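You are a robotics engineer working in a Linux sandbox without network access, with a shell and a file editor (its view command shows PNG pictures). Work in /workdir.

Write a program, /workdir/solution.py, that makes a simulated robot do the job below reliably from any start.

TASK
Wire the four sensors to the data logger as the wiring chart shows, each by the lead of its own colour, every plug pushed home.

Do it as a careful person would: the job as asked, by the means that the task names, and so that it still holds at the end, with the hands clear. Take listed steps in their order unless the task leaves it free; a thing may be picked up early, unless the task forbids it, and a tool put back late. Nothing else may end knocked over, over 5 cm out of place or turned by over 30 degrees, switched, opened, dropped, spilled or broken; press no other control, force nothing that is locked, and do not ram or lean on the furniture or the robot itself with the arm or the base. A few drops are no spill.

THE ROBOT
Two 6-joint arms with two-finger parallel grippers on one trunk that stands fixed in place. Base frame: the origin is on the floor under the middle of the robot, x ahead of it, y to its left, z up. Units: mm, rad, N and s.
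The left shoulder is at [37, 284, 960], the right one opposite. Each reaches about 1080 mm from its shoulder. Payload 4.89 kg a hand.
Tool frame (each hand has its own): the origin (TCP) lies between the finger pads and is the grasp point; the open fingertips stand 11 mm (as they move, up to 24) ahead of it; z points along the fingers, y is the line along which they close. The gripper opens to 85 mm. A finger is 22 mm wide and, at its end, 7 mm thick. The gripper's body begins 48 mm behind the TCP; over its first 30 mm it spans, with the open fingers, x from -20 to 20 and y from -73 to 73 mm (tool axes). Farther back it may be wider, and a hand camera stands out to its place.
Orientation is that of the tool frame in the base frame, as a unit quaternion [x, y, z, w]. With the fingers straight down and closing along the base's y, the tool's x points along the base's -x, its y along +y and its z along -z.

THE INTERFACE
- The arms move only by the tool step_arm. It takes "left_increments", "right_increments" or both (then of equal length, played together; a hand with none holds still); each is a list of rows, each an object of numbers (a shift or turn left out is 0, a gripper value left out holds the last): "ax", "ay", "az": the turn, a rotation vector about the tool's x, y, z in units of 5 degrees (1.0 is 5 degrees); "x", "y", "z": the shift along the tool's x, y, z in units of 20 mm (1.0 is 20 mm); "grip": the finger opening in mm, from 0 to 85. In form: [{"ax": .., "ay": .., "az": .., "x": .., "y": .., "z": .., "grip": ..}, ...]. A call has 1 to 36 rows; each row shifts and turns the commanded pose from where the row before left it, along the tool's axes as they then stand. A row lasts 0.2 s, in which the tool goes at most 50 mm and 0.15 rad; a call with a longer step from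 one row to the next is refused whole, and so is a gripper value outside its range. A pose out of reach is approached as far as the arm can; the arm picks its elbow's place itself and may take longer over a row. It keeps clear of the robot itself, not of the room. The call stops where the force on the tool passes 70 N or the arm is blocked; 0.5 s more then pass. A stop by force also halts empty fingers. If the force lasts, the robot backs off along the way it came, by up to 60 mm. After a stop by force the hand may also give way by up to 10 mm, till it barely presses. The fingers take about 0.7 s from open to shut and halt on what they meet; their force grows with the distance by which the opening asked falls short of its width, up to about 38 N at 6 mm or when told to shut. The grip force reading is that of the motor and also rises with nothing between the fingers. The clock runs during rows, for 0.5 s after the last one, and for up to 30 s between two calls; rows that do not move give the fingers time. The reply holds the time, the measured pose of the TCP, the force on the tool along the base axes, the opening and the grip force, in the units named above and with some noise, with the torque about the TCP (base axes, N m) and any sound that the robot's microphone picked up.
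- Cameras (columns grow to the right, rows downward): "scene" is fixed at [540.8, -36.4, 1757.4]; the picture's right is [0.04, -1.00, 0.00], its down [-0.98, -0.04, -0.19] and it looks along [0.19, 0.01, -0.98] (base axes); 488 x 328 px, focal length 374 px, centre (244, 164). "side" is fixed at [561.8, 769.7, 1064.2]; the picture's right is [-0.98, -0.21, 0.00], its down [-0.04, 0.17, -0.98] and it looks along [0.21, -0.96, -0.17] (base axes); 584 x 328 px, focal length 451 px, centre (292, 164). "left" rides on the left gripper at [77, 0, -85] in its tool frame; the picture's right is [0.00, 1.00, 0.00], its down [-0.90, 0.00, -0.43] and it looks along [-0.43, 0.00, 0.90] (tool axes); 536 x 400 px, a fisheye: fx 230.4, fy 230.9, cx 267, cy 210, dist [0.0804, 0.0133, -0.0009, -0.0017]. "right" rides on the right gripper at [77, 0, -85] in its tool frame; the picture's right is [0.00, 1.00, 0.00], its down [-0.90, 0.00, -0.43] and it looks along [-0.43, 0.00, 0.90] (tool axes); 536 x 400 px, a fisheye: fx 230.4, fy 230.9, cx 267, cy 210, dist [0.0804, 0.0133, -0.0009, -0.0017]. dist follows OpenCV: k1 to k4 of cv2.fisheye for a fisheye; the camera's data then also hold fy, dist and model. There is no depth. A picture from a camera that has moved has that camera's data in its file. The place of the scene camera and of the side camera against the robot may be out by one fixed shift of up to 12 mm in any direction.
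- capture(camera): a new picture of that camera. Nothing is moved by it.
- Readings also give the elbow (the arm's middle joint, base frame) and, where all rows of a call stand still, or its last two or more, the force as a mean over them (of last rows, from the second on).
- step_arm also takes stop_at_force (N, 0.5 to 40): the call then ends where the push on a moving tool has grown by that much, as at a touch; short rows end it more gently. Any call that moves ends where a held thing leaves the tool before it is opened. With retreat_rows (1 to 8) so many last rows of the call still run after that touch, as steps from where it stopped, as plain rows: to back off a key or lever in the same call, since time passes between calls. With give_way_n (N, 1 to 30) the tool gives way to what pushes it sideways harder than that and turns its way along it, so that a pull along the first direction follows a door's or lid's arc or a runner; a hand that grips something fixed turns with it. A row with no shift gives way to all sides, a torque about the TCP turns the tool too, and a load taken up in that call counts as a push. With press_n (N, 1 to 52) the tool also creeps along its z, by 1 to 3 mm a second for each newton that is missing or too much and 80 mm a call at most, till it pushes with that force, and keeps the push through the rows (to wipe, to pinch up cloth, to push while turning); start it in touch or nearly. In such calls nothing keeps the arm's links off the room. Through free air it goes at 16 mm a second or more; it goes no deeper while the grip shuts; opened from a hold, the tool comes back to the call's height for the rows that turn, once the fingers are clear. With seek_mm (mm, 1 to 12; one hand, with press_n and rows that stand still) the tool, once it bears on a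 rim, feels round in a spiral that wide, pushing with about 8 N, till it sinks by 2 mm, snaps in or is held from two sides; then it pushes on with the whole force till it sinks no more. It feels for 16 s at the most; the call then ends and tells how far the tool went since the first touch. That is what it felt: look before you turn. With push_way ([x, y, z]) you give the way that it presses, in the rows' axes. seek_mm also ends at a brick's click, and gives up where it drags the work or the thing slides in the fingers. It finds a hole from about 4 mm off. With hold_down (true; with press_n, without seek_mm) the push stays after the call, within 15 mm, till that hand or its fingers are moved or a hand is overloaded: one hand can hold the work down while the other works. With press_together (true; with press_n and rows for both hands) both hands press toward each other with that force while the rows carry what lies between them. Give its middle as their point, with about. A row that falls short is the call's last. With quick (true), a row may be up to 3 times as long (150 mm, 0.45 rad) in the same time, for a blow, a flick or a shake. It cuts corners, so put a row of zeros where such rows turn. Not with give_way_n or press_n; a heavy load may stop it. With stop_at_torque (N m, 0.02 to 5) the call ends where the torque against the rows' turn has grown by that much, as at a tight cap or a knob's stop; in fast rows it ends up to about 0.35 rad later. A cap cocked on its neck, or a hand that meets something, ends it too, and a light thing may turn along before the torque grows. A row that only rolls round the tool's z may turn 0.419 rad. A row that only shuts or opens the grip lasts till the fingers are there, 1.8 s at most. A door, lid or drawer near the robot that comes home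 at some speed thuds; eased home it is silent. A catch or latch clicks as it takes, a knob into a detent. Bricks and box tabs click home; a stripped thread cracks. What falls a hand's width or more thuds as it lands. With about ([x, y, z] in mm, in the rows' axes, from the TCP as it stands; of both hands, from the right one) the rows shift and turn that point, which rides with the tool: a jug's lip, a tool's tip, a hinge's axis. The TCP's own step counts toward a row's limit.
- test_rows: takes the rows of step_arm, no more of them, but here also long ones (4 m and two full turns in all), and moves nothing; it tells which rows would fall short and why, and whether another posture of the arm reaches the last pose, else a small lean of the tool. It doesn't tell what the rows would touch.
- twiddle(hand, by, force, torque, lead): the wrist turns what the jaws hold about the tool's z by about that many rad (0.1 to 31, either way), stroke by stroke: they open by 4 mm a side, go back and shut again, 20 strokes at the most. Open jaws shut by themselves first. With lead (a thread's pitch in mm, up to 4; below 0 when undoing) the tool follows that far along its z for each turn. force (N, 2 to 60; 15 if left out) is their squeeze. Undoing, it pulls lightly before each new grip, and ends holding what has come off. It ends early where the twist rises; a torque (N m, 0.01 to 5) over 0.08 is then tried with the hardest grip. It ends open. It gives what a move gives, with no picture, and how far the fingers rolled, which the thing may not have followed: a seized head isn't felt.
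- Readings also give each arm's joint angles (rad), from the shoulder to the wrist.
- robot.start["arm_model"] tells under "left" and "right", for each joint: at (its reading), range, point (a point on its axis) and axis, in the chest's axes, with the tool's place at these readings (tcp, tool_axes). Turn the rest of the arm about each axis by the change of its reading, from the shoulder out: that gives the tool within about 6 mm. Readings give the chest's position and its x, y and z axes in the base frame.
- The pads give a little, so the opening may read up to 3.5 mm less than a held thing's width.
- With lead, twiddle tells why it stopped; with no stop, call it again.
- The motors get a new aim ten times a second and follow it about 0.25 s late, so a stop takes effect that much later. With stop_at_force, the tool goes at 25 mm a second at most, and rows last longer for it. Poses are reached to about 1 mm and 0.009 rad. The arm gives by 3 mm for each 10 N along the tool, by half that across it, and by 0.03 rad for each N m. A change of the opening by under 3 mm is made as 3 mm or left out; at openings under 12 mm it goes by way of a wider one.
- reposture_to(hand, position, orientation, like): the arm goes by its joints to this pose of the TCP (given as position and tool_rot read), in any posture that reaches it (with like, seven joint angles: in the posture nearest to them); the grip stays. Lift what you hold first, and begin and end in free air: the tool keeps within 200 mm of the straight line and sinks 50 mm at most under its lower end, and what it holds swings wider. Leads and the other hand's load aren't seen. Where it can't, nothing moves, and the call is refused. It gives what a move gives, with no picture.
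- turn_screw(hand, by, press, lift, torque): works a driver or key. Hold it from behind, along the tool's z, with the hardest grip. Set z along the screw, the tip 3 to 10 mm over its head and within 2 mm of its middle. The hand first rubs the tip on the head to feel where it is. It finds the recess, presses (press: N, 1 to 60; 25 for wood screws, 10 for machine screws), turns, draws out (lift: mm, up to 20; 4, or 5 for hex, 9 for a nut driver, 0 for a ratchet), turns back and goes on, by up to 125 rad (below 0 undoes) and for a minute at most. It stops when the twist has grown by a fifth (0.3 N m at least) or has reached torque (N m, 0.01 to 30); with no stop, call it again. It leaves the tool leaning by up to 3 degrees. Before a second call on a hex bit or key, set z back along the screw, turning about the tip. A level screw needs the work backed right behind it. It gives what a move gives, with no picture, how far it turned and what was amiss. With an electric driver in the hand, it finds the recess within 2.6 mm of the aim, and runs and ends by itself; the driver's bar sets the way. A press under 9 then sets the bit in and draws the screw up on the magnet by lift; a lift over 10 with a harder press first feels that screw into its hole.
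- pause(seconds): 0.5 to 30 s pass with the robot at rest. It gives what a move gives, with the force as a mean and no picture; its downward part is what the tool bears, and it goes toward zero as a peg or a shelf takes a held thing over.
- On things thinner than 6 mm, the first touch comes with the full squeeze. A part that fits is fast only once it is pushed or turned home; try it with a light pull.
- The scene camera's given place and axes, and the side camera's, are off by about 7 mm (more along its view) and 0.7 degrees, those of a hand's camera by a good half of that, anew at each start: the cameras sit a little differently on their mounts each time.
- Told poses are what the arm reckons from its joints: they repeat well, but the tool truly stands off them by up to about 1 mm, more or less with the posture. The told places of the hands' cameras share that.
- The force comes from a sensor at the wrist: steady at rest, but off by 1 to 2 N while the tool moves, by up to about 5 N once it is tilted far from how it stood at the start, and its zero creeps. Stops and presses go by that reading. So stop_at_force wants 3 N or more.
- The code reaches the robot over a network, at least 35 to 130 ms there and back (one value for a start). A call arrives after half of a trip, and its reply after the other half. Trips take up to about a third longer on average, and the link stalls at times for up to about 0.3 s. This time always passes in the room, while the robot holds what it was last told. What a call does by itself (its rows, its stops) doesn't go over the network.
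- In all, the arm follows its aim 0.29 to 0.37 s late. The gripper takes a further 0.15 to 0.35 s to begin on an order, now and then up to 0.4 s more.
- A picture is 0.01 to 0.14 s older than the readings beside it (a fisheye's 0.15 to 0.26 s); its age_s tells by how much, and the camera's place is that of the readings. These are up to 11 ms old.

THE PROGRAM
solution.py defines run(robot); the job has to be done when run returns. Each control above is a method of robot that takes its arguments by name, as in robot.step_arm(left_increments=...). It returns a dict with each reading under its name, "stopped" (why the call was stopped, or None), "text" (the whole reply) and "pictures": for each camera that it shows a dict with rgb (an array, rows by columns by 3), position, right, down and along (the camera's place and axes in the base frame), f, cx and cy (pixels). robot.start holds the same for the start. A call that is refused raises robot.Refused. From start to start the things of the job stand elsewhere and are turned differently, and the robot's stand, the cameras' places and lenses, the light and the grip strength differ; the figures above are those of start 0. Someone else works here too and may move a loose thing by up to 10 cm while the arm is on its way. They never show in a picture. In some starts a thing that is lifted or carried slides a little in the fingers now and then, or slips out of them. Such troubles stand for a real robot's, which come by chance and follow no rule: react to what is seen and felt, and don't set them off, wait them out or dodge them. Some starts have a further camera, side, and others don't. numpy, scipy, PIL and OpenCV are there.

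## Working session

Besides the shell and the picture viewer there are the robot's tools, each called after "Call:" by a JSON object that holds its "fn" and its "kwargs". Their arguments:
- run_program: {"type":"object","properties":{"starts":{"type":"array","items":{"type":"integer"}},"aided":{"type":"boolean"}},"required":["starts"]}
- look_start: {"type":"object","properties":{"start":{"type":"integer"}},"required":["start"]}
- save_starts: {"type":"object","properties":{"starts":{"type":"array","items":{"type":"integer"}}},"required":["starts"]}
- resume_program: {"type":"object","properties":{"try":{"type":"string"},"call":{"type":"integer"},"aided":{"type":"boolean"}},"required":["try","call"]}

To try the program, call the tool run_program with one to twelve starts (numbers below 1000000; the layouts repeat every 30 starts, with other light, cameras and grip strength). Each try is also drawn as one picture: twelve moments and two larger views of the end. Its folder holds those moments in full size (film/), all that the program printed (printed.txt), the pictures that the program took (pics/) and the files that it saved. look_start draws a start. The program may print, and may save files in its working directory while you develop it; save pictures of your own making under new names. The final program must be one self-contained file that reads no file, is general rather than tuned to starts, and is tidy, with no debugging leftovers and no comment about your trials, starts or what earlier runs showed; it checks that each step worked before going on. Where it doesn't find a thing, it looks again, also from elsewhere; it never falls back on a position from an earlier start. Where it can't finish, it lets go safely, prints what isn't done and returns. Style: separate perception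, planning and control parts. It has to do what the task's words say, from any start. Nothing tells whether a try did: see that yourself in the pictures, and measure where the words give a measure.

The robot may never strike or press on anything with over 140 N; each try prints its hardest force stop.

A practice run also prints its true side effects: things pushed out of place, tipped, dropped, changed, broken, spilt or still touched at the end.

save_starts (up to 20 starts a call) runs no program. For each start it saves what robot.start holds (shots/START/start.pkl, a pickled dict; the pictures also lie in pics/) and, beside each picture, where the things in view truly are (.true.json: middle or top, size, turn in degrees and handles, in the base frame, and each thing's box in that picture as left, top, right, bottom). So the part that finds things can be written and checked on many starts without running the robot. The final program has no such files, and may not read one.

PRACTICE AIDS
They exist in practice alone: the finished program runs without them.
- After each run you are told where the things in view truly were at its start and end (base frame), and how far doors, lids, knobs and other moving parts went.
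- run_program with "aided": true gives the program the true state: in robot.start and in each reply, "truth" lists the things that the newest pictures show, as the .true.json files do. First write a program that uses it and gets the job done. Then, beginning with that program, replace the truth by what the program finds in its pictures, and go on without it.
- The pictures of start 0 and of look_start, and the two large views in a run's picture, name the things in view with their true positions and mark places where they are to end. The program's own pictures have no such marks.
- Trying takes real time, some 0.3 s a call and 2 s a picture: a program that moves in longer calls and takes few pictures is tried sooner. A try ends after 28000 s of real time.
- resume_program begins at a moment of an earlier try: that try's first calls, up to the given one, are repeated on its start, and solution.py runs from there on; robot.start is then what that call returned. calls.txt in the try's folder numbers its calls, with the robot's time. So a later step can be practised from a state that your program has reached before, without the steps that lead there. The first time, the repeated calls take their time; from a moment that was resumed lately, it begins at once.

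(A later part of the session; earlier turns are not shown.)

```bash
cd /workdir; cat src/70_arms.py src/75_inspect.py src/80_worker.py
```

```text
# =============================================================================
# Control: the arms
# =============================================================================

ROW_SHIFT, ROW_TURN, MOST_ROWS = 20.0, 5.0, 36
WIDE_OPEN = 85.0


def row_between(start, goal):
    shift = start.to_local(goal.position) / ROW_SHIFT
    turn = Rotation.from_matrix(start.axes.T @ goal.axes).as_rotvec(degrees=True) / ROW_TURN
    return dict(zip(("x", "y", "z", "ax", "ay", "az"), map(float, [*shift, *turn])))


class Arms:
    """Moves the hands, keeps the latest readings and takes pictures."""

    def __init__(self, robot):
        self.robot = robot
        self.reading = dict(robot.start)
        self.mounts = {hand: np.zeros(6) for hand in HANDS}
        self.sounds = []

    def pose(self, hand):
        return Pose(np.array(self.reading[f"{hand}_position"], float),
                    Rotation.from_quat(self.reading[f"{hand}_tool_rot"]).as_matrix())

    def opening(self, hand):
        return float(self.reading[f"{hand}_opening"])

    def force(self, hand):
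        return np.array(self.reading[f"{hand}_ft_force"], float)

    def heard(self, sound):
        return any(sound in line for line in self.sounds)

    def step(self, rows, **options):
        """Play the rows of one or both hands; tells why the robot stopped early, if it did."""
        try:
            self.reading.update(self.robot.step_arm(**{f"{hand}_increments": r for hand, r in rows.items()}, **options))
        except self.robot.Refused as refusal:
            return str(refusal)
        self.sounds += [line for line in self.reading["text"].splitlines() if line.startswith("heard")]
        return self.reading["stopped"]

    def follow(self, routes, step=40.0, grip=None, settle=2, **options):
        """Take one or both hands through their waypoints, `step` mm a row, and let them settle."""
        rows = {}
        for hand, route in routes.items():
            poses = [self.pose(hand)]
            for waypoint in route:
                poses += poses_between(poses[-1], waypoint, step)
            rows[hand] = [row_between(a, b) for a, b in zip(poses, poses[1:])]
            if grip is not None:
                rows[hand][0]["grip"] = float(grip)
        count = max(map(len, rows.values())) + settle
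        rows = {hand: r + [{}] * (count - len(r)) for hand, r in rows.items()}
        for first in range(0, count, MOST_ROWS):
            stopped = self.step({hand: r[first:first + MOST_ROWS] for hand, r in rows.items()}, **options)
            if stopped:
                return stopped
        return None

    def go(self, hand, *route, **options):
        return self.follow({hand: route}, **options)

    def place_exactly(self, hand, goal, tolerance=0.45):
        for _ in range(3):
            if np.linalg.norm(self.pose(hand).position - goal.position) < tolerance:
                break
            self.go(hand, goal, step=10.0, settle=1)

    def grip(self, hand, opening):
        self.step({hand: [{"grip": float(opening)}, {}]})
        return self.opening(hand)

    def look(self, hand):
        reply = self.robot.capture(camera=hand)
        return View(reply["pictures"][hand], self.pose(hand), self.opening(hand), self.mounts[hand])


# =============================================================================
# Control: getting to know the equipment
# =============================================================================

# Views are (place of the lens in the bench frame, heading, pitch, roll) for the left hand; the right mirrors them.
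SOCKET_VIEWS = (((-195, 40, 120), 0, 45, 0), ((-155, 60, 150), 0, 14, 0), ((-165, 0, 105), 35, 40, 0),
                ((-175, 130, 120), 0, 35, -25), ((-180, 200, 85), 0, 47, 0), ((-160, 250, 105), -38, 38, 0))
CHART_VIEWS = (((-110, 10, 175), 0, 72, 0), ((-60, 60, 215), -8, 66, 0), ((-60, -30, 215), 8, 66, 0))
FIRST_LOOKS = ((620.0, 150.0, 960.0), (660.0, 190.0, 1000.0), (580.0, 120.0, 990.0))


class Trouble(Exception):
    """A step did not work out."""


def other_hand(hand):
    return HANDS[1 - HANDS.index(hand)]


def view_pose(frame, hand, view, shift=(0.0, 0.0, 0.0)):
    lens, heading, pitch, roll = view
    side = SIDE[hand]
    return lens_pose(frame, np.add(lens, shift) * (1, side, 1), side * heading, pitch, side * roll)


def parked(frame, hand):
    return Pose(np.array([520.0, SIDE[hand] * 380.0, frame.position[2] + 280.0]), tool_axes(0.0, 20.0))


def must(stopped):
    if stopped:
        raise Trouble(f"a move was stopped ({stopped})")


def find_equipment(arms):
    """The bench frame and the sensors' places along it, to about a centimetre."""
    for x, y, z in FIRST_LOOKS:
        must(arms.follow({hand: [Pose(np.array([x, SIDE[hand] * y, z]), tool_axes(0.0, 30.0))] for hand in HANDS}))
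        views = [arms.look(hand) for hand in HANDS]
        height = find_bench_height(views)
        row = height and find_sensor_row(views, height)
        if row:
            return row
    raise Trouble("the sensors were not found")


def look_in_turn(arms, frame, views, shift=(0.0, 0.0, 0.0)):
    """Each hand takes these views while the other keeps out of the way."""
    taken = []
    for hand in HANDS:
        must(arms.go(other_hand(hand), parked(frame, other_hand(hand))))
        for view in views:
            must(arms.go(hand, view_pose(frame, hand, view, shift)))
            taken.append((hand, arms.look(hand)))
    return taken


def measure_sockets(arms, frame, places):
    """The rig with all its sockets; this also calibrates the hand cameras."""
    taken = []
    for shift in ((0.0, 0.0, 0.0), (-15.0, 20.0, 10.0), (-10.0, -20.0, 20.0)):
        taken += look_in_turn(arms, frame, SOCKET_VIEWS, shift)
        channels = next((found for _, view in taken if (found := find_channels(view, frame)) is not None), None)
        if channels is None:
            continue
        depth, _, height = frame.to_local(channels.mean(axis=0))
        sockets = dict(enumerate(channels, 1))
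        sockets.update({colour: frame.to_base([depth, place, height]) for colour, place in places.items()})
        for within in (14.0, 8.0, 4.0):
            sightings = [Sighting(hand, view, name, view.project(ring)) for hand, view in taken for name in sockets
                         if (ring := find_ring(view, frame, sockets[name], within)) is not None]
            heading, sockets, mounts, misfit = calibrate(sightings, frame, sockets)
            for hand, view in taken:
                view.camera = view.corrected(mounts[hand])
        if misfit < 0.35 and all(sum(s.socket == name for s in sightings) >= 2 for name in sockets):
            arms.mounts = mounts
            middle = np.mean([sockets[channel] for channel in range(1, CHANNELS + 1)], axis=0)
            return Rig(bench_frame(middle - SOCKET_HEIGHT * UP, heading), sockets, {})
    raise Trouble("the sockets were not found")


def read_wiring(arms, frame):
    """The channel of each colour, read from the chart until the readings leave no doubt."""
    evidence = np.zeros((len(COLOURS), CHANNELS))
    for view in CHART_VIEWS:
        for _, picture in look_in_turn(arms, frame, [view]):
            fits = read_chart(picture, frame)
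            if fits is not None and fits.max(axis=1).min() > 0.8:
                evidence -= np.log(1.0 - fits ** 2)
        channels, ranked = evidence.argmax(axis=1) + 1, np.sort(evidence, axis=1)
        if (ranked[:, -1] - ranked[:, -2]).min() > 1.0 and len(set(channels)) == len(COLOURS):
            return dict(zip(COLOURS, map(int, channels)))
    raise Trouble("the wiring chart could not be read")


# =============================================================================
# Control: handling the plugs
# =============================================================================

BENCH_VIEWS = (((-215, 115, 220), 0, 14, 0), ((-135, 215, 200), -50, 15, 0))
CLOSER_VIEWS = (((-190, 10, 170), 15, 12, 0), ((-165, 120, 150), 0, 14, 0), ((-175, 260, 160), -10, 12, 0),
                ((-290, 90, 190), 0, 5, 0))
TRAVEL_OPENING, DRAG_HEIGHT, CROSSING_HEIGHT, CLEAR_HEIGHT, EARLY_TOUCH = 38.0, 16.0, 105.0, 170.0, 0.9
TOUCH_FORCE, SNAG_FORCE, PROBE_FORCES, PUSH_FORCES = 4.0, 8.0, (6.0, 14.0), (22.0, 30.0, 38.0, 46.0)
GIVE = 0.13                # mm by which the hand is held short of its aim for each newton
PROBES = ((0.0, 0.0), (0.0, 2.5), (0.0, -2.5), (2.5, 0.0), (-2.5, 0.0), (0.0, 5.0), (0.0, -5.0))
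SIDESTEPS = ((0.0, 0.0), (-30.0, 0.0), (0.0, 35.0), (0.0, -35.0), (-60.0, 0.0))


class Worker:
    """Carries out actions with one hand while the other is parked."""

    def __init__(self, arms, rig):
        self.arms, self.rig = arms, rig
        self.bench = rig.frame.position[2]
        self.held = None

    def look(self, hand):
        """A picture in which the sensors are marked, since they have the colours of their leads."""
        view = self.arms.look(hand)
        for colour in COLOURS:
            corners = self.rig.frame.to_base(box_corners(*zip(*self.rig.sensor_box(colour))))
            view.backdrop[colour] = outline_mask(view, [corners], 1)
        return view

    def travel(self, hand, goal, step=35.0, **options):
        opening = max(self.arms.opening(hand), options.get("grip", 0.0))
        route = plan_route(self.rig, hand, self.arms.pose(hand), goal, opening, CROSSING_HEIGHT)
        must(self.arms.go(hand, *route, step=step, **options))

    def park(self, hand):
        if np.linalg.norm(self.arms.pose(hand).position - parked(self.rig.frame, hand).position) > 5.0:
            self.travel(hand, parked(self.rig.frame, hand))

    def look_over(self):
        """Pictures of the bench by both hands; the hand that is nearer the middle moves first."""
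        frame = self.rig.frame
        for hand in sorted(HANDS, key=lambda hand: SIDE[hand] * frame.to_local(self.arms.pose(hand).position)[1]):
            self.travel(hand, view_pose(frame, hand, BENCH_VIEWS[0]), grip=TRAVEL_OPENING)
        pictures = [self.look(hand) for hand in HANDS]
        for view in BENCH_VIEWS[1:]:
            must(self.arms.follow({hand: [view_pose(frame, hand, view)] for hand in HANDS}))
            pictures += [self.look(hand) for hand in HANDS]
        return pictures

    def look_closer(self):
        """Further pictures of the bench, from lower down and by one hand at a time."""
        pictures = []
        for hand in HANDS:
            self.park(other_hand(hand))
            for view in CLOSER_VIEWS:
                self.travel(hand, view_pose(self.rig.frame, hand, view))
                pictures.append(self.look(hand))
        return pictures

    def perform(self, action, planner):
        """Carry out an action. If it fails, a plug that is still held is laid where the planner says."""
        hand = action.grasp.hand
        self.park(other_hand(hand))
        try:
            getattr(self, action.kind)(hand, action)
        except Trouble:
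            if self.held is not None:
                self.put_away(hand, planner.refuges(action, self.held, self.held.in_base(self.arms.pose(hand))))
            raise
        finally:
            self.withdraw(hand)

    def put_away(self, hand, spots):
        """Lay what is held at the first of these spots that its cord allows, else right below."""
        for spot in spots:
            with suppress(Trouble):
                return self.lay_down(hand, spot)
            if self.held is None:
                return None
        pose = self.arms.pose(hand)
        drop = self.held.in_base(pose).middle[2] - self.bench
        return self.arms.go(hand, pose.shifted(-drop * UP), step=5.0, stop_at_force=SNAG_FORCE)

    def withdraw(self, hand):
        """Let go and bring the fingers up clear of the cords, stepping aside if one has caught on them."""
        self.held = None
        if self.arms.opening(hand) < RELEASE_OPENING - 4.0:
            self.arms.grip(hand, RELEASE_OPENING)
        start = self.arms.pose(hand)
        for way in SIDESTEPS:
            low = start.shifted(self.rig.frame.axes @ (*way, 0.0))
            back = backed_off(low, HOVER)
            depth, _, height = self.rig.frame.to_local(back.position)
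            clear = back.shifted(min(0.0, -90.0 - depth) * self.rig.inward + max(0.0, CLEAR_HEIGHT - height) * UP)
            if not self.arms.go(hand, low, back, clear, step=15.0, stop_at_force=SNAG_FORCE):
                return
            self.arms.go(hand, start, step=15.0, stop_at_force=SNAG_FORCE)
        raise Trouble("a cord has caught on the fingers")

    def touch_down(self, hand, pose):
        """Lower the hand until it touches; tells how far above the pose that was."""
        if not self.arms.go(hand, pose.shifted(5.0 * UP), step=5.0, settle=1, stop_at_force=TOUCH_FORCE):
            self.arms.go(hand, pose.shifted(-5.0 * UP), step=1.2, settle=0, stop_at_force=TOUCH_FORCE)
        touched = self.arms.pose(hand)
        self.arms.go(hand, touched.shifted(EARLY_TOUCH * UP), settle=1)
        return touched.position[2] - pose.position[2] - EARLY_TOUCH

    def close_in(self, hand, action, find):
        """Look at a plug or a piece of cord from close by, with `find`, and set the open fingers round it.

        Returns it as it lies now and how far above the bench the fingers came to rest.
        """
        grasp = action.grasp
        self.travel(hand, backed_off(grasp.pose(action.plug, self.bench), HOVER), grip=grasp.opening)
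        seen = find(self.look(hand), action.plug)
        if seen is None:
            raise Trouble("the lead is not where it was")
        pose = grasp.pose(seen, self.bench)
        self.arms.go(hand, backed_off(pose, 25.0), step=12.0, settle=1, stop_at_force=SNAG_FORCE)
        return seen, self.touch_down(hand, pose)

    def pick_plug(self, hand, action, firmly):
        """Take a plug. To hold it firmly, the pads must close on its body and on nothing else."""
        plug, raised = self.close_in(hand, action, find_plug_again)
        if raised > (1.7 if firmly else 6.0):
            raise Trouble("the fingers came down on something")
        felt = replace(plug, middle=plug.middle + min(raised, 0.8) * UP)
        width = self.arms.grip(hand, 0.0)
        if not (10.5 < width < 15.0 if firmly else 1.0 < width < 20.0):
            raise Trouble("the fingers did not close on the plug")
        self.held = action.grasp.holds(felt, self.arms.pose(hand))

    def pick_cord(self, hand, action):
        piece, raised = self.close_in(hand, action, find_cord_piece)
        if raised > 2.0:
            raise Trouble("the fingers came down on something")
        if self.arms.grip(hand, 0.0) > 6.0:
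            raise Trouble("the fingers closed on more than the cord")
        self.held = action.grasp.holds(piece, self.arms.pose(hand))

    def carry(self, hand, *route):
        """Take what is held through these poses of the hand, stopping if its cord catches."""
        width = self.arms.opening(hand)
        stopped = self.arms.go(hand, *route, step=20.0, stop_at_force=SNAG_FORCE)
        if self.arms.opening(hand) < 0.5 * width:
            self.held = None
            raise Trouble("the lead slipped out")
        must(stopped)

    def carry_over(self, hand, goal):
        start = self.arms.pose(hand)
        self.carry(hand, *plan_route(self.rig, hand, start, goal, self.arms.opening(hand), CROSSING_HEIGHT))

    def lay_down(self, hand, spot):
        pose = holding_pose(self.held, spot)
        self.carry_over(hand, pose.shifted(20.0 * UP))
        self.touch_down(hand, pose)

    def see_in_hand(self, hand):
        """Find how the plug now sits in the hand."""
        pose = self.arms.pose(hand)
        seen, mismatch = fit_plug([self.look(hand)], self.held.in_base(pose), spread=(3.0, 0.3, 0.15, 1.0, 0.6))
        seen = seen.in_local(pose)
        if mismatch > 0.3 or np.linalg.norm(seen.middle - self.held.middle) > 4.0:
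            raise Trouble("the plug has slid in the fingers")
        self.held = seen

    def insertion_pose(self, hand, name):
        found = plan_insertion(self.rig, hand, self.held, name)
        if found is None:
            raise Trouble("the socket can't be reached with this hold")
        return found[1]

    def sight_socket(self, hand, name):
        """The pose in which the held plug is home, by a look at the socket from right in front of it."""
        pose, socket = self.insertion_pose(hand, name), self.rig.sockets[name]
        self.carry(hand, pose.shifted(READY_RISE * UP - READY_GAP * self.rig.inward))
        ring = find_ring(self.look(hand), self.rig.frame, socket, 4.0)
        return pose if ring is None else pose.shifted(ring - socket)

    def press(self, hand, force):
        """Push toward the sockets with this force; tells where the hand then is on that way."""
        self.arms.step({hand: [{}] * 5}, press_n=force, push_way=list(self.rig.inward @ self.arms.pose(hand).axes))
        return self.arms.pose(hand).position @ self.rig.inward

    def ease(self, hand, distance):
        self.arms.go(hand, self.arms.pose(hand).shifted(-distance * self.rig.inward), step=5.0)

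    def feel_hole(self, hand, pose):
        """Set the pin into the hole, where it yields to a push as the socket's face does not."""
        inward = self.rig.inward
        for way in PROBES:
            aim = pose.shifted(self.rig.frame.axes @ (0.0, *way))
            self.arms.place_exactly(hand, aim.shifted(-PIN_CLEAR * inward))
            self.arms.go(hand, aim, step=2.0, settle=0, stop_at_force=5.0)
            light, firm = (self.press(hand, force) for force in PROBE_FORCES)
            if self.arms.heard("snap") or firm - light > 1.0 or firm > pose.position @ inward - 6.0:
                return True
            self.ease(hand, 7.0)
        return False

    def push_home(self, hand):
        """Push the plug on until it clicks, harder if need be, then take the push off."""
        force, harder = PROBE_FORCES[-1], iter(PUSH_FORCES)
        while not self.arms.heard("snap") and force < PUSH_FORCES[-1]:
            force = next(harder)
            self.press(hand, force)
        self.ease(hand, GIVE * max(0.0, -self.arms.force(hand) @ self.rig.inward))
        return self.arms.heard("snap")

    def insert(self, hand, name):
        """Bring the held plug to a socket, come down in front of it and push it home."""
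        inward = self.rig.inward
        self.carry_over(hand, self.insertion_pose(hand, name).shifted(ready_offset(self.rig, name)))
        self.see_in_hand(hand)
        pose = self.sight_socket(hand, name)
        before = pose.shifted(-PIN_CLEAR * inward)
        self.carry(hand, before.shifted(READY_RISE * UP - 5.0 * inward), before)
        self.arms.sounds.clear()
        self.seat(hand, name, self.feel_hole(hand, pose) and self.push_home(hand))

    def seat(self, hand, name, clicked):
        """Note that the held plug is home; if it has not clicked, draw it back out."""
        if not clicked:
            self.ease(hand, 30.0)
            raise Trouble("the plug did not click home")
        self.rig.filled[name] = self.held.colour

    def wire(self, hand, action):
        self.pick_plug(hand, action, firmly=True)
        if action.aloft is not None:
            self.carry(hand, *plan_lift(hand, self.arms.pose(hand), holding_pose(self.held, action.aloft)))
        self.insert(hand, action.target)

    def move(self, hand, action):
        self.pick_plug(hand, action, firmly=False)
        self.lay_down(hand, action.target)

    clear = move

    def pull(self, hand, action):
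        self.pick_cord(hand, action)
        start = self.arms.pose(hand)
        goal = start.shifted(action.target.middle - action.plug.middle)
        self.carry(hand, start.shifted(DRAG_HEIGHT * UP), goal.shifted(DRAG_HEIGHT * UP))
        self.touch_down(hand, goal)

    def haul(self, hand, action):
        self.pick_cord(hand, action)
        self.lay_down(hand, action.target)

    def reseat(self, hand, action):
        held = replace(action.grasp.usual_hold(), colour=action.plug.colour)
        pose = plan_insertion(self.rig, hand, held, action.target)[1]
        pose = pose.shifted(action.plug.middle - self.rig.plug_in(action.target, held.colour).middle)
        self.travel(hand, backed_off(pose, HOVER), grip=RELEASE_OPENING)
        must(self.arms.go(hand, pose, step=5.0, stop_at_force=SNAG_FORCE))
        if not 10.5 < self.arms.grip(hand, 0.0) < 15.0:
            raise Trouble("the fingers did not close on the plug")
        self.held = held
        self.arms.sounds.clear()
        self.seat(hand, action.target, self.push_home(hand))
```

```bash
cd /workdir; cat src/10_geometry.py src/20_view.py src/30_equipment.py
```

```text
# =============================================================================
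# Geometry
# =============================================================================

def unit(vector):
    return np.asarray(vector, float) / np.linalg.norm(vector)


def wrap(angle):
    return (angle + 180.0) % 360.0 - 180.0


def level(heading):
    """The level unit vector with this heading."""
    return np.array([np.cos(np.radians(heading)), np.sin(np.radians(heading)), 0.0])


def heading_of(vector):
    return float(np.degrees(np.arctan2(vector[1], vector[0])))


def tool_axes(heading, pitch, roll=0.0):
    """Axes of a tool that points down, with its camera behind it as seen along the heading.

    The pitch leans the fingertips forward and the roll leans them to the left.
    """
    turn = Rotation.from_euler("ZXY", [heading, roll, -pitch], degrees=True)
    return turn.as_matrix() @ np.diag([-1.0, 1.0, -1.0])


def tool_angles(axes):
    """Heading, pitch and roll of a tool."""
    heading, roll, back = Rotation.from_matrix(axes @ np.diag([-1.0, 1.0, -1.0])).as_euler("ZXY", degrees=True)
    return np.array([heading, -back, roll])


@dataclass(frozen=True)
class Pose:
    position: np.ndarray
    axes: np.ndarray

    def to_base(self, points):
        return self.position + np.asarray(points, float) @ self.axes.T

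    def to_local(self, points):
        return (np.asarray(points, float) - self.position) @ self.axes

    def shifted(self, shift):
        return Pose(self.position + shift, self.axes)


@dataclass(frozen=True)
class Grid:
    """Square cells on a plane: rows run along `down`, columns along `right`."""
    corner: np.ndarray
    down: np.ndarray
    right: np.ndarray
    shape: tuple
    cell: float

    @staticmethod
    def around(middle, down, right, height, width, cell):
        shape = (2 * int(height / cell / 2) + 1, 2 * int(width / cell / 2) + 1)
        corner = middle - cell * (shape[0] // 2 * down + shape[1] // 2 * right)
        return Grid(corner, down, right, shape, cell)

    def point(self, row, column):
        return self.corner + self.cell * (np.multiply.outer(row, self.down) + np.multiply.outer(column, self.right))

    def points(self):
        return self.point(*np.indices(self.shape))

    def index(self, points):
        offset = (np.asarray(points, float) - self.corner) / self.cell
        return offset @ self.down, offset @ self.right

    def lookup(self, layer, points, outside=0.0):
        return ndimage.map_coordinates(layer, self.index(points), order=1, cval=outside)


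def disc(diameter):
    size = 2 * int(diameter / 2) + 1
    return cv2.getStructuringElement(cv2.MORPH_ELLIPSE, (size, size))


def box_corners(xs, ys, zs):
    return np.array(list(itertools.product(xs, ys, zs)), float)


def fingertip(opening):
    """How far the fingertips stand ahead of the TCP: they swing on links of 57 mm."""
    return np.sqrt(57.0 ** 2 - (opening / 2 - 6.0) ** 2) - 33.0


def finger_parts(opening):
    """The corners of convex pieces that make up the fingers, in the tool frame: pads first."""
    inner, tip = opening / 2, fingertip(opening)
    crank = np.arctan2(inner - 4.9, tip + 32.0) - 0.718
    knuckle_y, knuckle_z = 30.6 + 31.8 * np.cos(crank + 0.13), -83.5 - 31.8 * np.sin(crank + 0.13)
    joint = box_corners((-14, 14), (inner + 8, inner + 32), (tip - 51,))
    pad = box_corners((-11, 11), (inner, inner + 7), (tip - 38, tip))
    back = np.vstack([box_corners((-8, 8), (inner + 5, inner + 7), (tip - 2,)),
                      box_corners((-8, 8), (inner + 5, inner + 14), (tip - 18, tip - 34))])
    shank = np.vstack([box_corners((-14, 14), (inner + 2, inner + 16), (tip - 36,)), joint])
    outer = np.vstack([joint, box_corners((-14, 14), (knuckle_y - 12, knuckle_y + 7), (knuckle_z,))])
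    link = np.vstack([box_corners((-20, 20), (inner + 1, inner + 14), (tip - 40,)),
                      box_corners((-20, 20), (5, 20), (-78,))])
    return [part * (1, side, 1) for part in (pad, back, shank, outer, link) for side in (1, -1)]


PALM = [box_corners((-20, 20), (-30, 30), (-78, -48)), box_corners((-52, 32), (-38, 38), (-140, -78))]
CAMERA_AND_WRIST = [box_corners((62, 102), (-16, 16), (-116, -80)), box_corners((-42, 42), (-42, 42), (-290, -140))]


def box_distance(points, low, high):
    """The distance of points from an upright box, negative inside it."""
    beyond = np.maximum(np.asarray(low) - points, points - np.asarray(high))
    return np.linalg.norm(np.maximum(beyond, 0.0), axis=-1) + np.minimum(beyond.max(axis=-1), 0.0)


def segment_distance(points, start, end):
    share = np.clip((points - start) @ (end - start) / ((end - start) @ (end - start)), 0.0, 1.0)
    return np.linalg.norm(points - start - np.multiply.outer(share, end - start), axis=-1)


# =============================================================================
# Perception: pictures
# =============================================================================

LENS_PLACE = np.array([77.0, 0.0, -85.0])
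FIELD_OF_VIEW = np.radians(60.0)


class View:
    """A picture from a hand camera, with the pose of the hand at that moment."""

    def __init__(self, picture, tool, opening, mount_error):
        self.tool, self.opening = tool, opening
        self.focal = np.array([picture["f"], picture.get("fy", picture["f"])], float)
        self.centre = np.array([picture["cx"], picture["cy"]], float)
        self.distortion = np.asarray(picture.get("dist", np.zeros(4)), float)
        self.told = Pose(np.asarray(picture["position"], float),
                         np.column_stack([picture["right"], picture["down"], picture["along"]]).astype(float))
        self.camera = self.corrected(mount_error)
        self.clear = self._clear_pixels(picture["rgb"].shape[:2])
        self.image = self._balanced(picture["rgb"].astype(np.float32))
        self.tints = tints(self.image)
        self.backdrop = dict.fromkeys(COLOURS, np.zeros(self.clear.shape, np.uint8))

    def corrected(self, mount_error):
        """The camera's pose, given its shift (mm) and turn (rad) from the told one."""
        return Pose(self.told.to_base(mount_error[:3]),
                    self.told.axes @ Rotation.from_rotvec(mount_error[3:]).as_matrix())

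    def _bend(self, angle):
        return angle * np.polyval([*self.distortion[::-1], 1.0], angle ** 2)

    def project(self, points, camera=None):
        local = (camera or self.camera).to_local(points)
        radius = np.hypot(local[..., 0], local[..., 1]) + 1e-9
        angle = np.minimum(np.arctan2(radius, local[..., 2]), np.pi / 2)
        return self.centre + self.focal * local[..., :2] * (self._bend(angle) / radius)[..., None]

    def rays(self, pixels):
        flat = (np.asarray(pixels, float) - self.centre) / self.focal
        bent = np.linalg.norm(flat, axis=-1, keepdims=True) + 1e-9
        angles = np.linspace(0.0, np.pi / 2, 500)
        angle = np.interp(bent, self._bend(angles), angles)
        return np.concatenate([flat * np.sin(angle) / bent, np.cos(angle)], axis=-1) @ self.camera.axes.T

    def sample(self, layer, points):
        """The values of a picture-sized layer where a two-dimensional array of points shows."""
        return cv2.remap(layer, self.project(points).astype(np.float32), None, cv2.INTER_LINEAR)

    def sees(self, points):
        return self.sample(self.clear, np.atleast_2d(points).reshape(1, -1, 3)).reshape(np.shape(points)[:-1]) > 0.5

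    def _clear_pixels(self, shape):
        """1 where the lens shows the room, 0 outside its circle and on the gripper."""
        clear = np.zeros(shape, np.uint8)
        cv2.circle(clear, tuple(int(c) for c in self.centre), int(self.focal[0] * self._bend(FIELD_OF_VIEW)), 1, -1)
        for part in finger_parts(self.opening) + PALM:
            edges = np.vstack([part, (part[:, None] + part[None]).reshape(-1, 3) / 2])
            outline = cv2.convexHull(np.rint(self.project(self.tool.to_base(edges))).astype(np.int32))
            cv2.fillConvexPoly(clear, outline, 0)
        return cv2.erode(clear, disc(3)).astype(np.float32)

    def _balanced(self, rgb):
        """The picture scaled so that its light grey surfaces are white, that is 1."""
        pixels = rgb[self.clear > 0]
        top, low = pixels.max(axis=1), pixels.min(axis=1)
        plain = top - low < 0.25 * top
        light = plain & (low >= np.percentile(low[plain], 65))
        return rgb / np.median(pixels[light], axis=0)


def tints(image):
    """How strongly each pixel shows each of the four colours: 0 for not at all, 1 for fully."""
    r, g, b = np.moveaxis(image, -1, 0)
    excess = np.stack([(r - np.maximum(g, b)) / 0.55, (np.minimum(r, g) - b) / 0.50,
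                       (g - np.maximum(r, b)) / 0.38, (b - np.maximum(r, g)) / 0.42])
    excess = np.where(excess >= excess.max(axis=0), excess, 0.0) / (image.max(axis=-1) + 0.15)
    return dict(zip(COLOURS, np.clip(excess, 0.0, 1.0).astype(np.float32)))


# =============================================================================
# Perception: the bench, the equipment and its sockets
# =============================================================================

AHEAD, LEFT = level(0.0), level(90.0)


def bench_frame(origin, heading):
    """A frame on the bench top at the foot of the front faces: x into them, y to the left, z up."""
    return Pose(np.asarray(origin, float), np.column_stack([level(heading), level(heading + 90.0), UP]))


def find_bench_height(views):
    """The height at which the thin coloured things, the leads, fall together in two views."""
    thin = []
    for view in views:
        layers = np.clip(np.dstack(list(view.tints.values())) - 0.2, 0, 1)
        solid = cv2.morphologyEx((layers.max(axis=2) > 0.1).astype(np.uint8), cv2.MORPH_CLOSE, disc(5))
        bulky = cv2.dilate(cv2.morphologyEx(solid, cv2.MORPH_OPEN, disc(13)), disc(25))
        on_white = cv2.blur(view.image.min(axis=2), (21, 21)) > 0.65
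        thin.append(layers * (view.clear * on_white * (bulky == 0))[..., None])
    heights, agreement = np.arange(620.0, 840.0, 4.0), []
    for height in heights:
        points = Grid.around(np.array([740.0, 0.0, height]), -AHEAD, -LEFT, 360, 760, 3.0).points()
        first, second = (ndimage.gaussian_filter(view.sample(layers, points), (1.2, 1.8, 0), order=(0, 1, 0))
                         for view, layers in zip(views, thin))
        overlap = max((first * np.roll(second, shift, axis=0)).sum() for shift in range(-5, 6))
        agreement.append(overlap / (np.linalg.norm(first) * np.linalg.norm(second) + 1e-6))
    best = int(np.argmax(ndimage.gaussian_filter1d(agreement, 1.0)))
    return heights[best] - PLUG_RADIUS if agreement[best] > 0.15 else None


def find_sensor_row(views, height):
    """The bench frame and each sensor's place along it, from the feet of four coloured boxes in a row."""
    points = Grid.around(np.array([860.0, 0.0, height]), -AHEAD, -LEFT, 560, 1100, 2.0).points()
    nearest = np.argmin([np.linalg.norm(points - view.camera.position, axis=2) for view in views], axis=0)
    blobs = []
    for colour in COLOURS:
        mask = np.choose(nearest, [view.sample(view.tints[colour], points) > 0.3 for view in views])
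        holes, _ = ndimage.label(~mask)
        mask |= np.bincount(holes.ravel())[holes] < 400
        labels, count = ndimage.label(cv2.morphologyEx(mask.astype(np.uint8), cv2.MORPH_OPEN, disc(15)))
        blobs.append([points[labels == k] for k in range(1, count + 1)])

    def foot(blob, inward):
        depth, across = blob @ inward, blob @ np.cross(UP, inward)
        near = depth < depth.min() + 50.0
        strips = ((across[near] - across[near].min()) / 4.0).astype(int)
        fronts = blob[near][np.ravel(ndimage.minimum_position(depth[near], strips, np.unique(strips)))]
        return fronts[np.abs(fronts @ inward - np.sort(fronts @ inward)[len(fronts) // 2]) < 8.0].mean(axis=0)

    rows = []
    for choice in itertools.product(*blobs):
        inward = AHEAD
        for _ in range(3):
            feet = np.array([foot(blob, inward) for blob in choice])
            inward = np.cross(np.linalg.svd(feet - feet.mean(axis=0))[2][0], UP)
            inward = inward * np.sign(inward[0])
        frame = bench_frame(feet.mean(axis=0), heading_of(inward))
        local = frame.to_local(feet)
        gaps = np.diff(np.sort(local[:, 1]))
        if np.abs(local[:, 0]).max() < 15 and gaps.min() > 50 and CHANNELS * CHANNEL_PITCH < gaps.max() < 500:
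            rows.append((gaps.sum() + frame.position[0] + 5 * np.abs(local[:, 0]).max(), frame, local[:, 1]))
    if not rows:
        return None
    _, frame, places = min(rows, key=lambda row: row[0])
    order = np.sort(places)
    widest = int(np.argmax(np.diff(order)))
    logger = order[widest:widest + 2].mean()
    return frame.shifted(frame.axes[:, 1] * logger), dict(zip(COLOURS, places - logger))


def roundness(view, grid):
    """For each cell of a front face, how well the edges around it form a socket's ring (up to 1)."""
    points = grid.points()
    image = cv2.GaussianBlur(view.sample(view.image, points), (0, 0), 0.6 / grid.cell)
    dy, dx = np.gradient(image, grid.cell, axis=(0, 1))
    weight = view.sample(view.clear, points) / ((dx * dx + dy * dy).sum(axis=2) + 0.015 ** 2)
    reach = int(RING_RADIUS / grid.cell) + 4
    y, x = np.mgrid[-reach:reach + 1, -reach:reach + 1] * grid.cell
    rim = np.exp(-0.5 * ((np.hypot(x, y) - RING_RADIUS) / 0.6) ** 2)
    rim, angle = rim / rim.sum(), 2 * np.arctan2(y, x)
    return (cv2.filter2D(((dx * dx - dy * dy).sum(axis=2) * weight).astype(np.float32), -1, rim * np.cos(angle))
            + cv2.filter2D((2 * (dx * dy).sum(axis=2) * weight).astype(np.float32), -1, rim * np.sin(angle)))


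def face_grid(frame, middle, height, width, cell=0.5):
    return Grid.around(middle, -UP, -frame.axes[:, 1], height, width, cell)


def find_channels(view, frame):
    """The logger's sockets, as the best row of evenly spaced rings on or near the front plane."""
    best = (0.4, None)
    offsets = CHANNEL_PITCH * ((CHANNELS - 1) / 2 - np.arange(CHANNELS))
    for depth in np.arange(-21.0, 22.0, 3.0):
        grid = face_grid(frame, frame.to_base([depth, 0.0, 55.0]), 110, 320, 1.0)
        rings = cv2.dilate(roundness(view, grid), disc(3))
        row = np.mean([np.roll(rings, int(round(offset)), axis=1) for offset in offsets], axis=0)
        peak = np.unravel_index(np.argmax(row), row.shape)
        if row[peak] > best[0]:
            best = (row[peak], grid.point(*peak) + np.outer(offsets, frame.axes[:, 1]))
    return best[1]


def find_ring(view, frame, guess, within):
    """The middle of the socket's ring near a guess, on the front plane through the guess."""
    sight = guess - view.camera.position
    if unit(sight) @ frame.axes[:, 0] < 0.5 or np.linalg.norm(sight) > 290 or not view.sees(guess):
        return None
    span = 2 * (within + RING_RADIUS + 3)
    grid = face_grid(frame, guess, span, span)
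    score = roundness(view, grid) * (np.linalg.norm(grid.points() - guess, axis=2) <= within)
    if score.max() < 0.45:
        return None
    middle = grid.point(*np.unravel_index(np.argmax(score), score.shape))

    angles = np.radians(np.arange(0.0, 360.0, 7.5))
    spokes = np.outer(np.cos(angles), grid.right) + np.outer(np.sin(angles), grid.down)
    radii = RING_RADIUS + np.arange(-3.0, 3.01, 0.1)
    points = middle + spokes[:, None] * radii[:, None]
    profile = ndimage.gaussian_filter1d(view.sample(view.image, points), 5.0, axis=1, order=1, mode="nearest")
    outward = unit(np.median(profile[:, 20:41].sum(axis=1), axis=0))
    edge = radii[np.argmax(profile @ outward, axis=1)]
    model = np.column_stack([np.cos(angles), np.sin(angles), np.ones_like(angles)])
    visible = view.sees(points[:, -1])
    good = visible
    for tolerance in (1.2, 0.7, 0.5):
        if good.mean() < 0.7:
            return None
        circle = np.linalg.lstsq(model[good], edge[good], rcond=None)[0]
        good = visible & (np.abs(model @ circle - edge) < tolerance)
    if good.mean() < 0.7 or abs(circle[2] - RING_RADIUS) > 1.2:
        return None
    return middle + circle[0] * grid.right + circle[1] * grid.down


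@dataclass
class Sighting:
    hand: str
    view: View
    socket: object
    pixel: np.ndarray


def calibrate(sightings, frame, sockets):
    """Fit the sockets' places and both cameras' mounts to all sightings of the rings.

    Sockets are named by channel number or by sensor colour. Returns the logger's heading,
    the sockets, the mount error of each hand and the typical misfit in pixels.
    """
    channels = np.arange(1, CHANNELS + 1)
    first = np.concatenate([np.mean([sockets[c] for c in channels], axis=0), [heading_of(frame.axes[:, 0])],
                            *(sockets[colour] for colour in COLOURS), np.zeros(15)])
    scale = np.array([4.0] * 3 + [0.008] * 3)

    def unpack(values):
        logger = bench_frame(values[:3], values[3])
        places = {int(c): logger.to_base([0.0, CHANNEL_PITCH * (channels.mean() - c), 0.0]) for c in channels}
        places.update(zip(COLOURS, values[4:16].reshape(4, 3)))
        return logger, places, dict(zip(HANDS, values[16:28].reshape(2, 6) * scale))

    def misfits(values):
        logger, places, mounts = unpack(values)
        cameras = {id(s.view): s.view.corrected(mounts[s.hand]) for s in {id(s.view): s for s in sightings}.values()}
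        between_arms = values[28:]
        errors = [s.view.project(places[s.socket] + SIDE[s.hand] * between_arms, cameras[id(s.view)]) - s.pixel
                  for s in sightings]
        sensors = logger.to_local(values[4:16].reshape(4, 3))
        return np.concatenate([np.ravel(errors) / 0.3, values[16:28], between_arms / 0.5,
                               sensors[:, 0] / 3.0, sensors[:, 2] / 5.0, (values[4:16] - first[4:16]) / 30.0])

    fit = optimize.least_squares(misfits, first, loss="soft_l1", f_scale=1.5)
    _, places, mounts = unpack(fit.x)
    return fit.x[3], places, mounts, 0.3 * np.median(np.abs(fit.fun[:2 * len(sightings)]))
```

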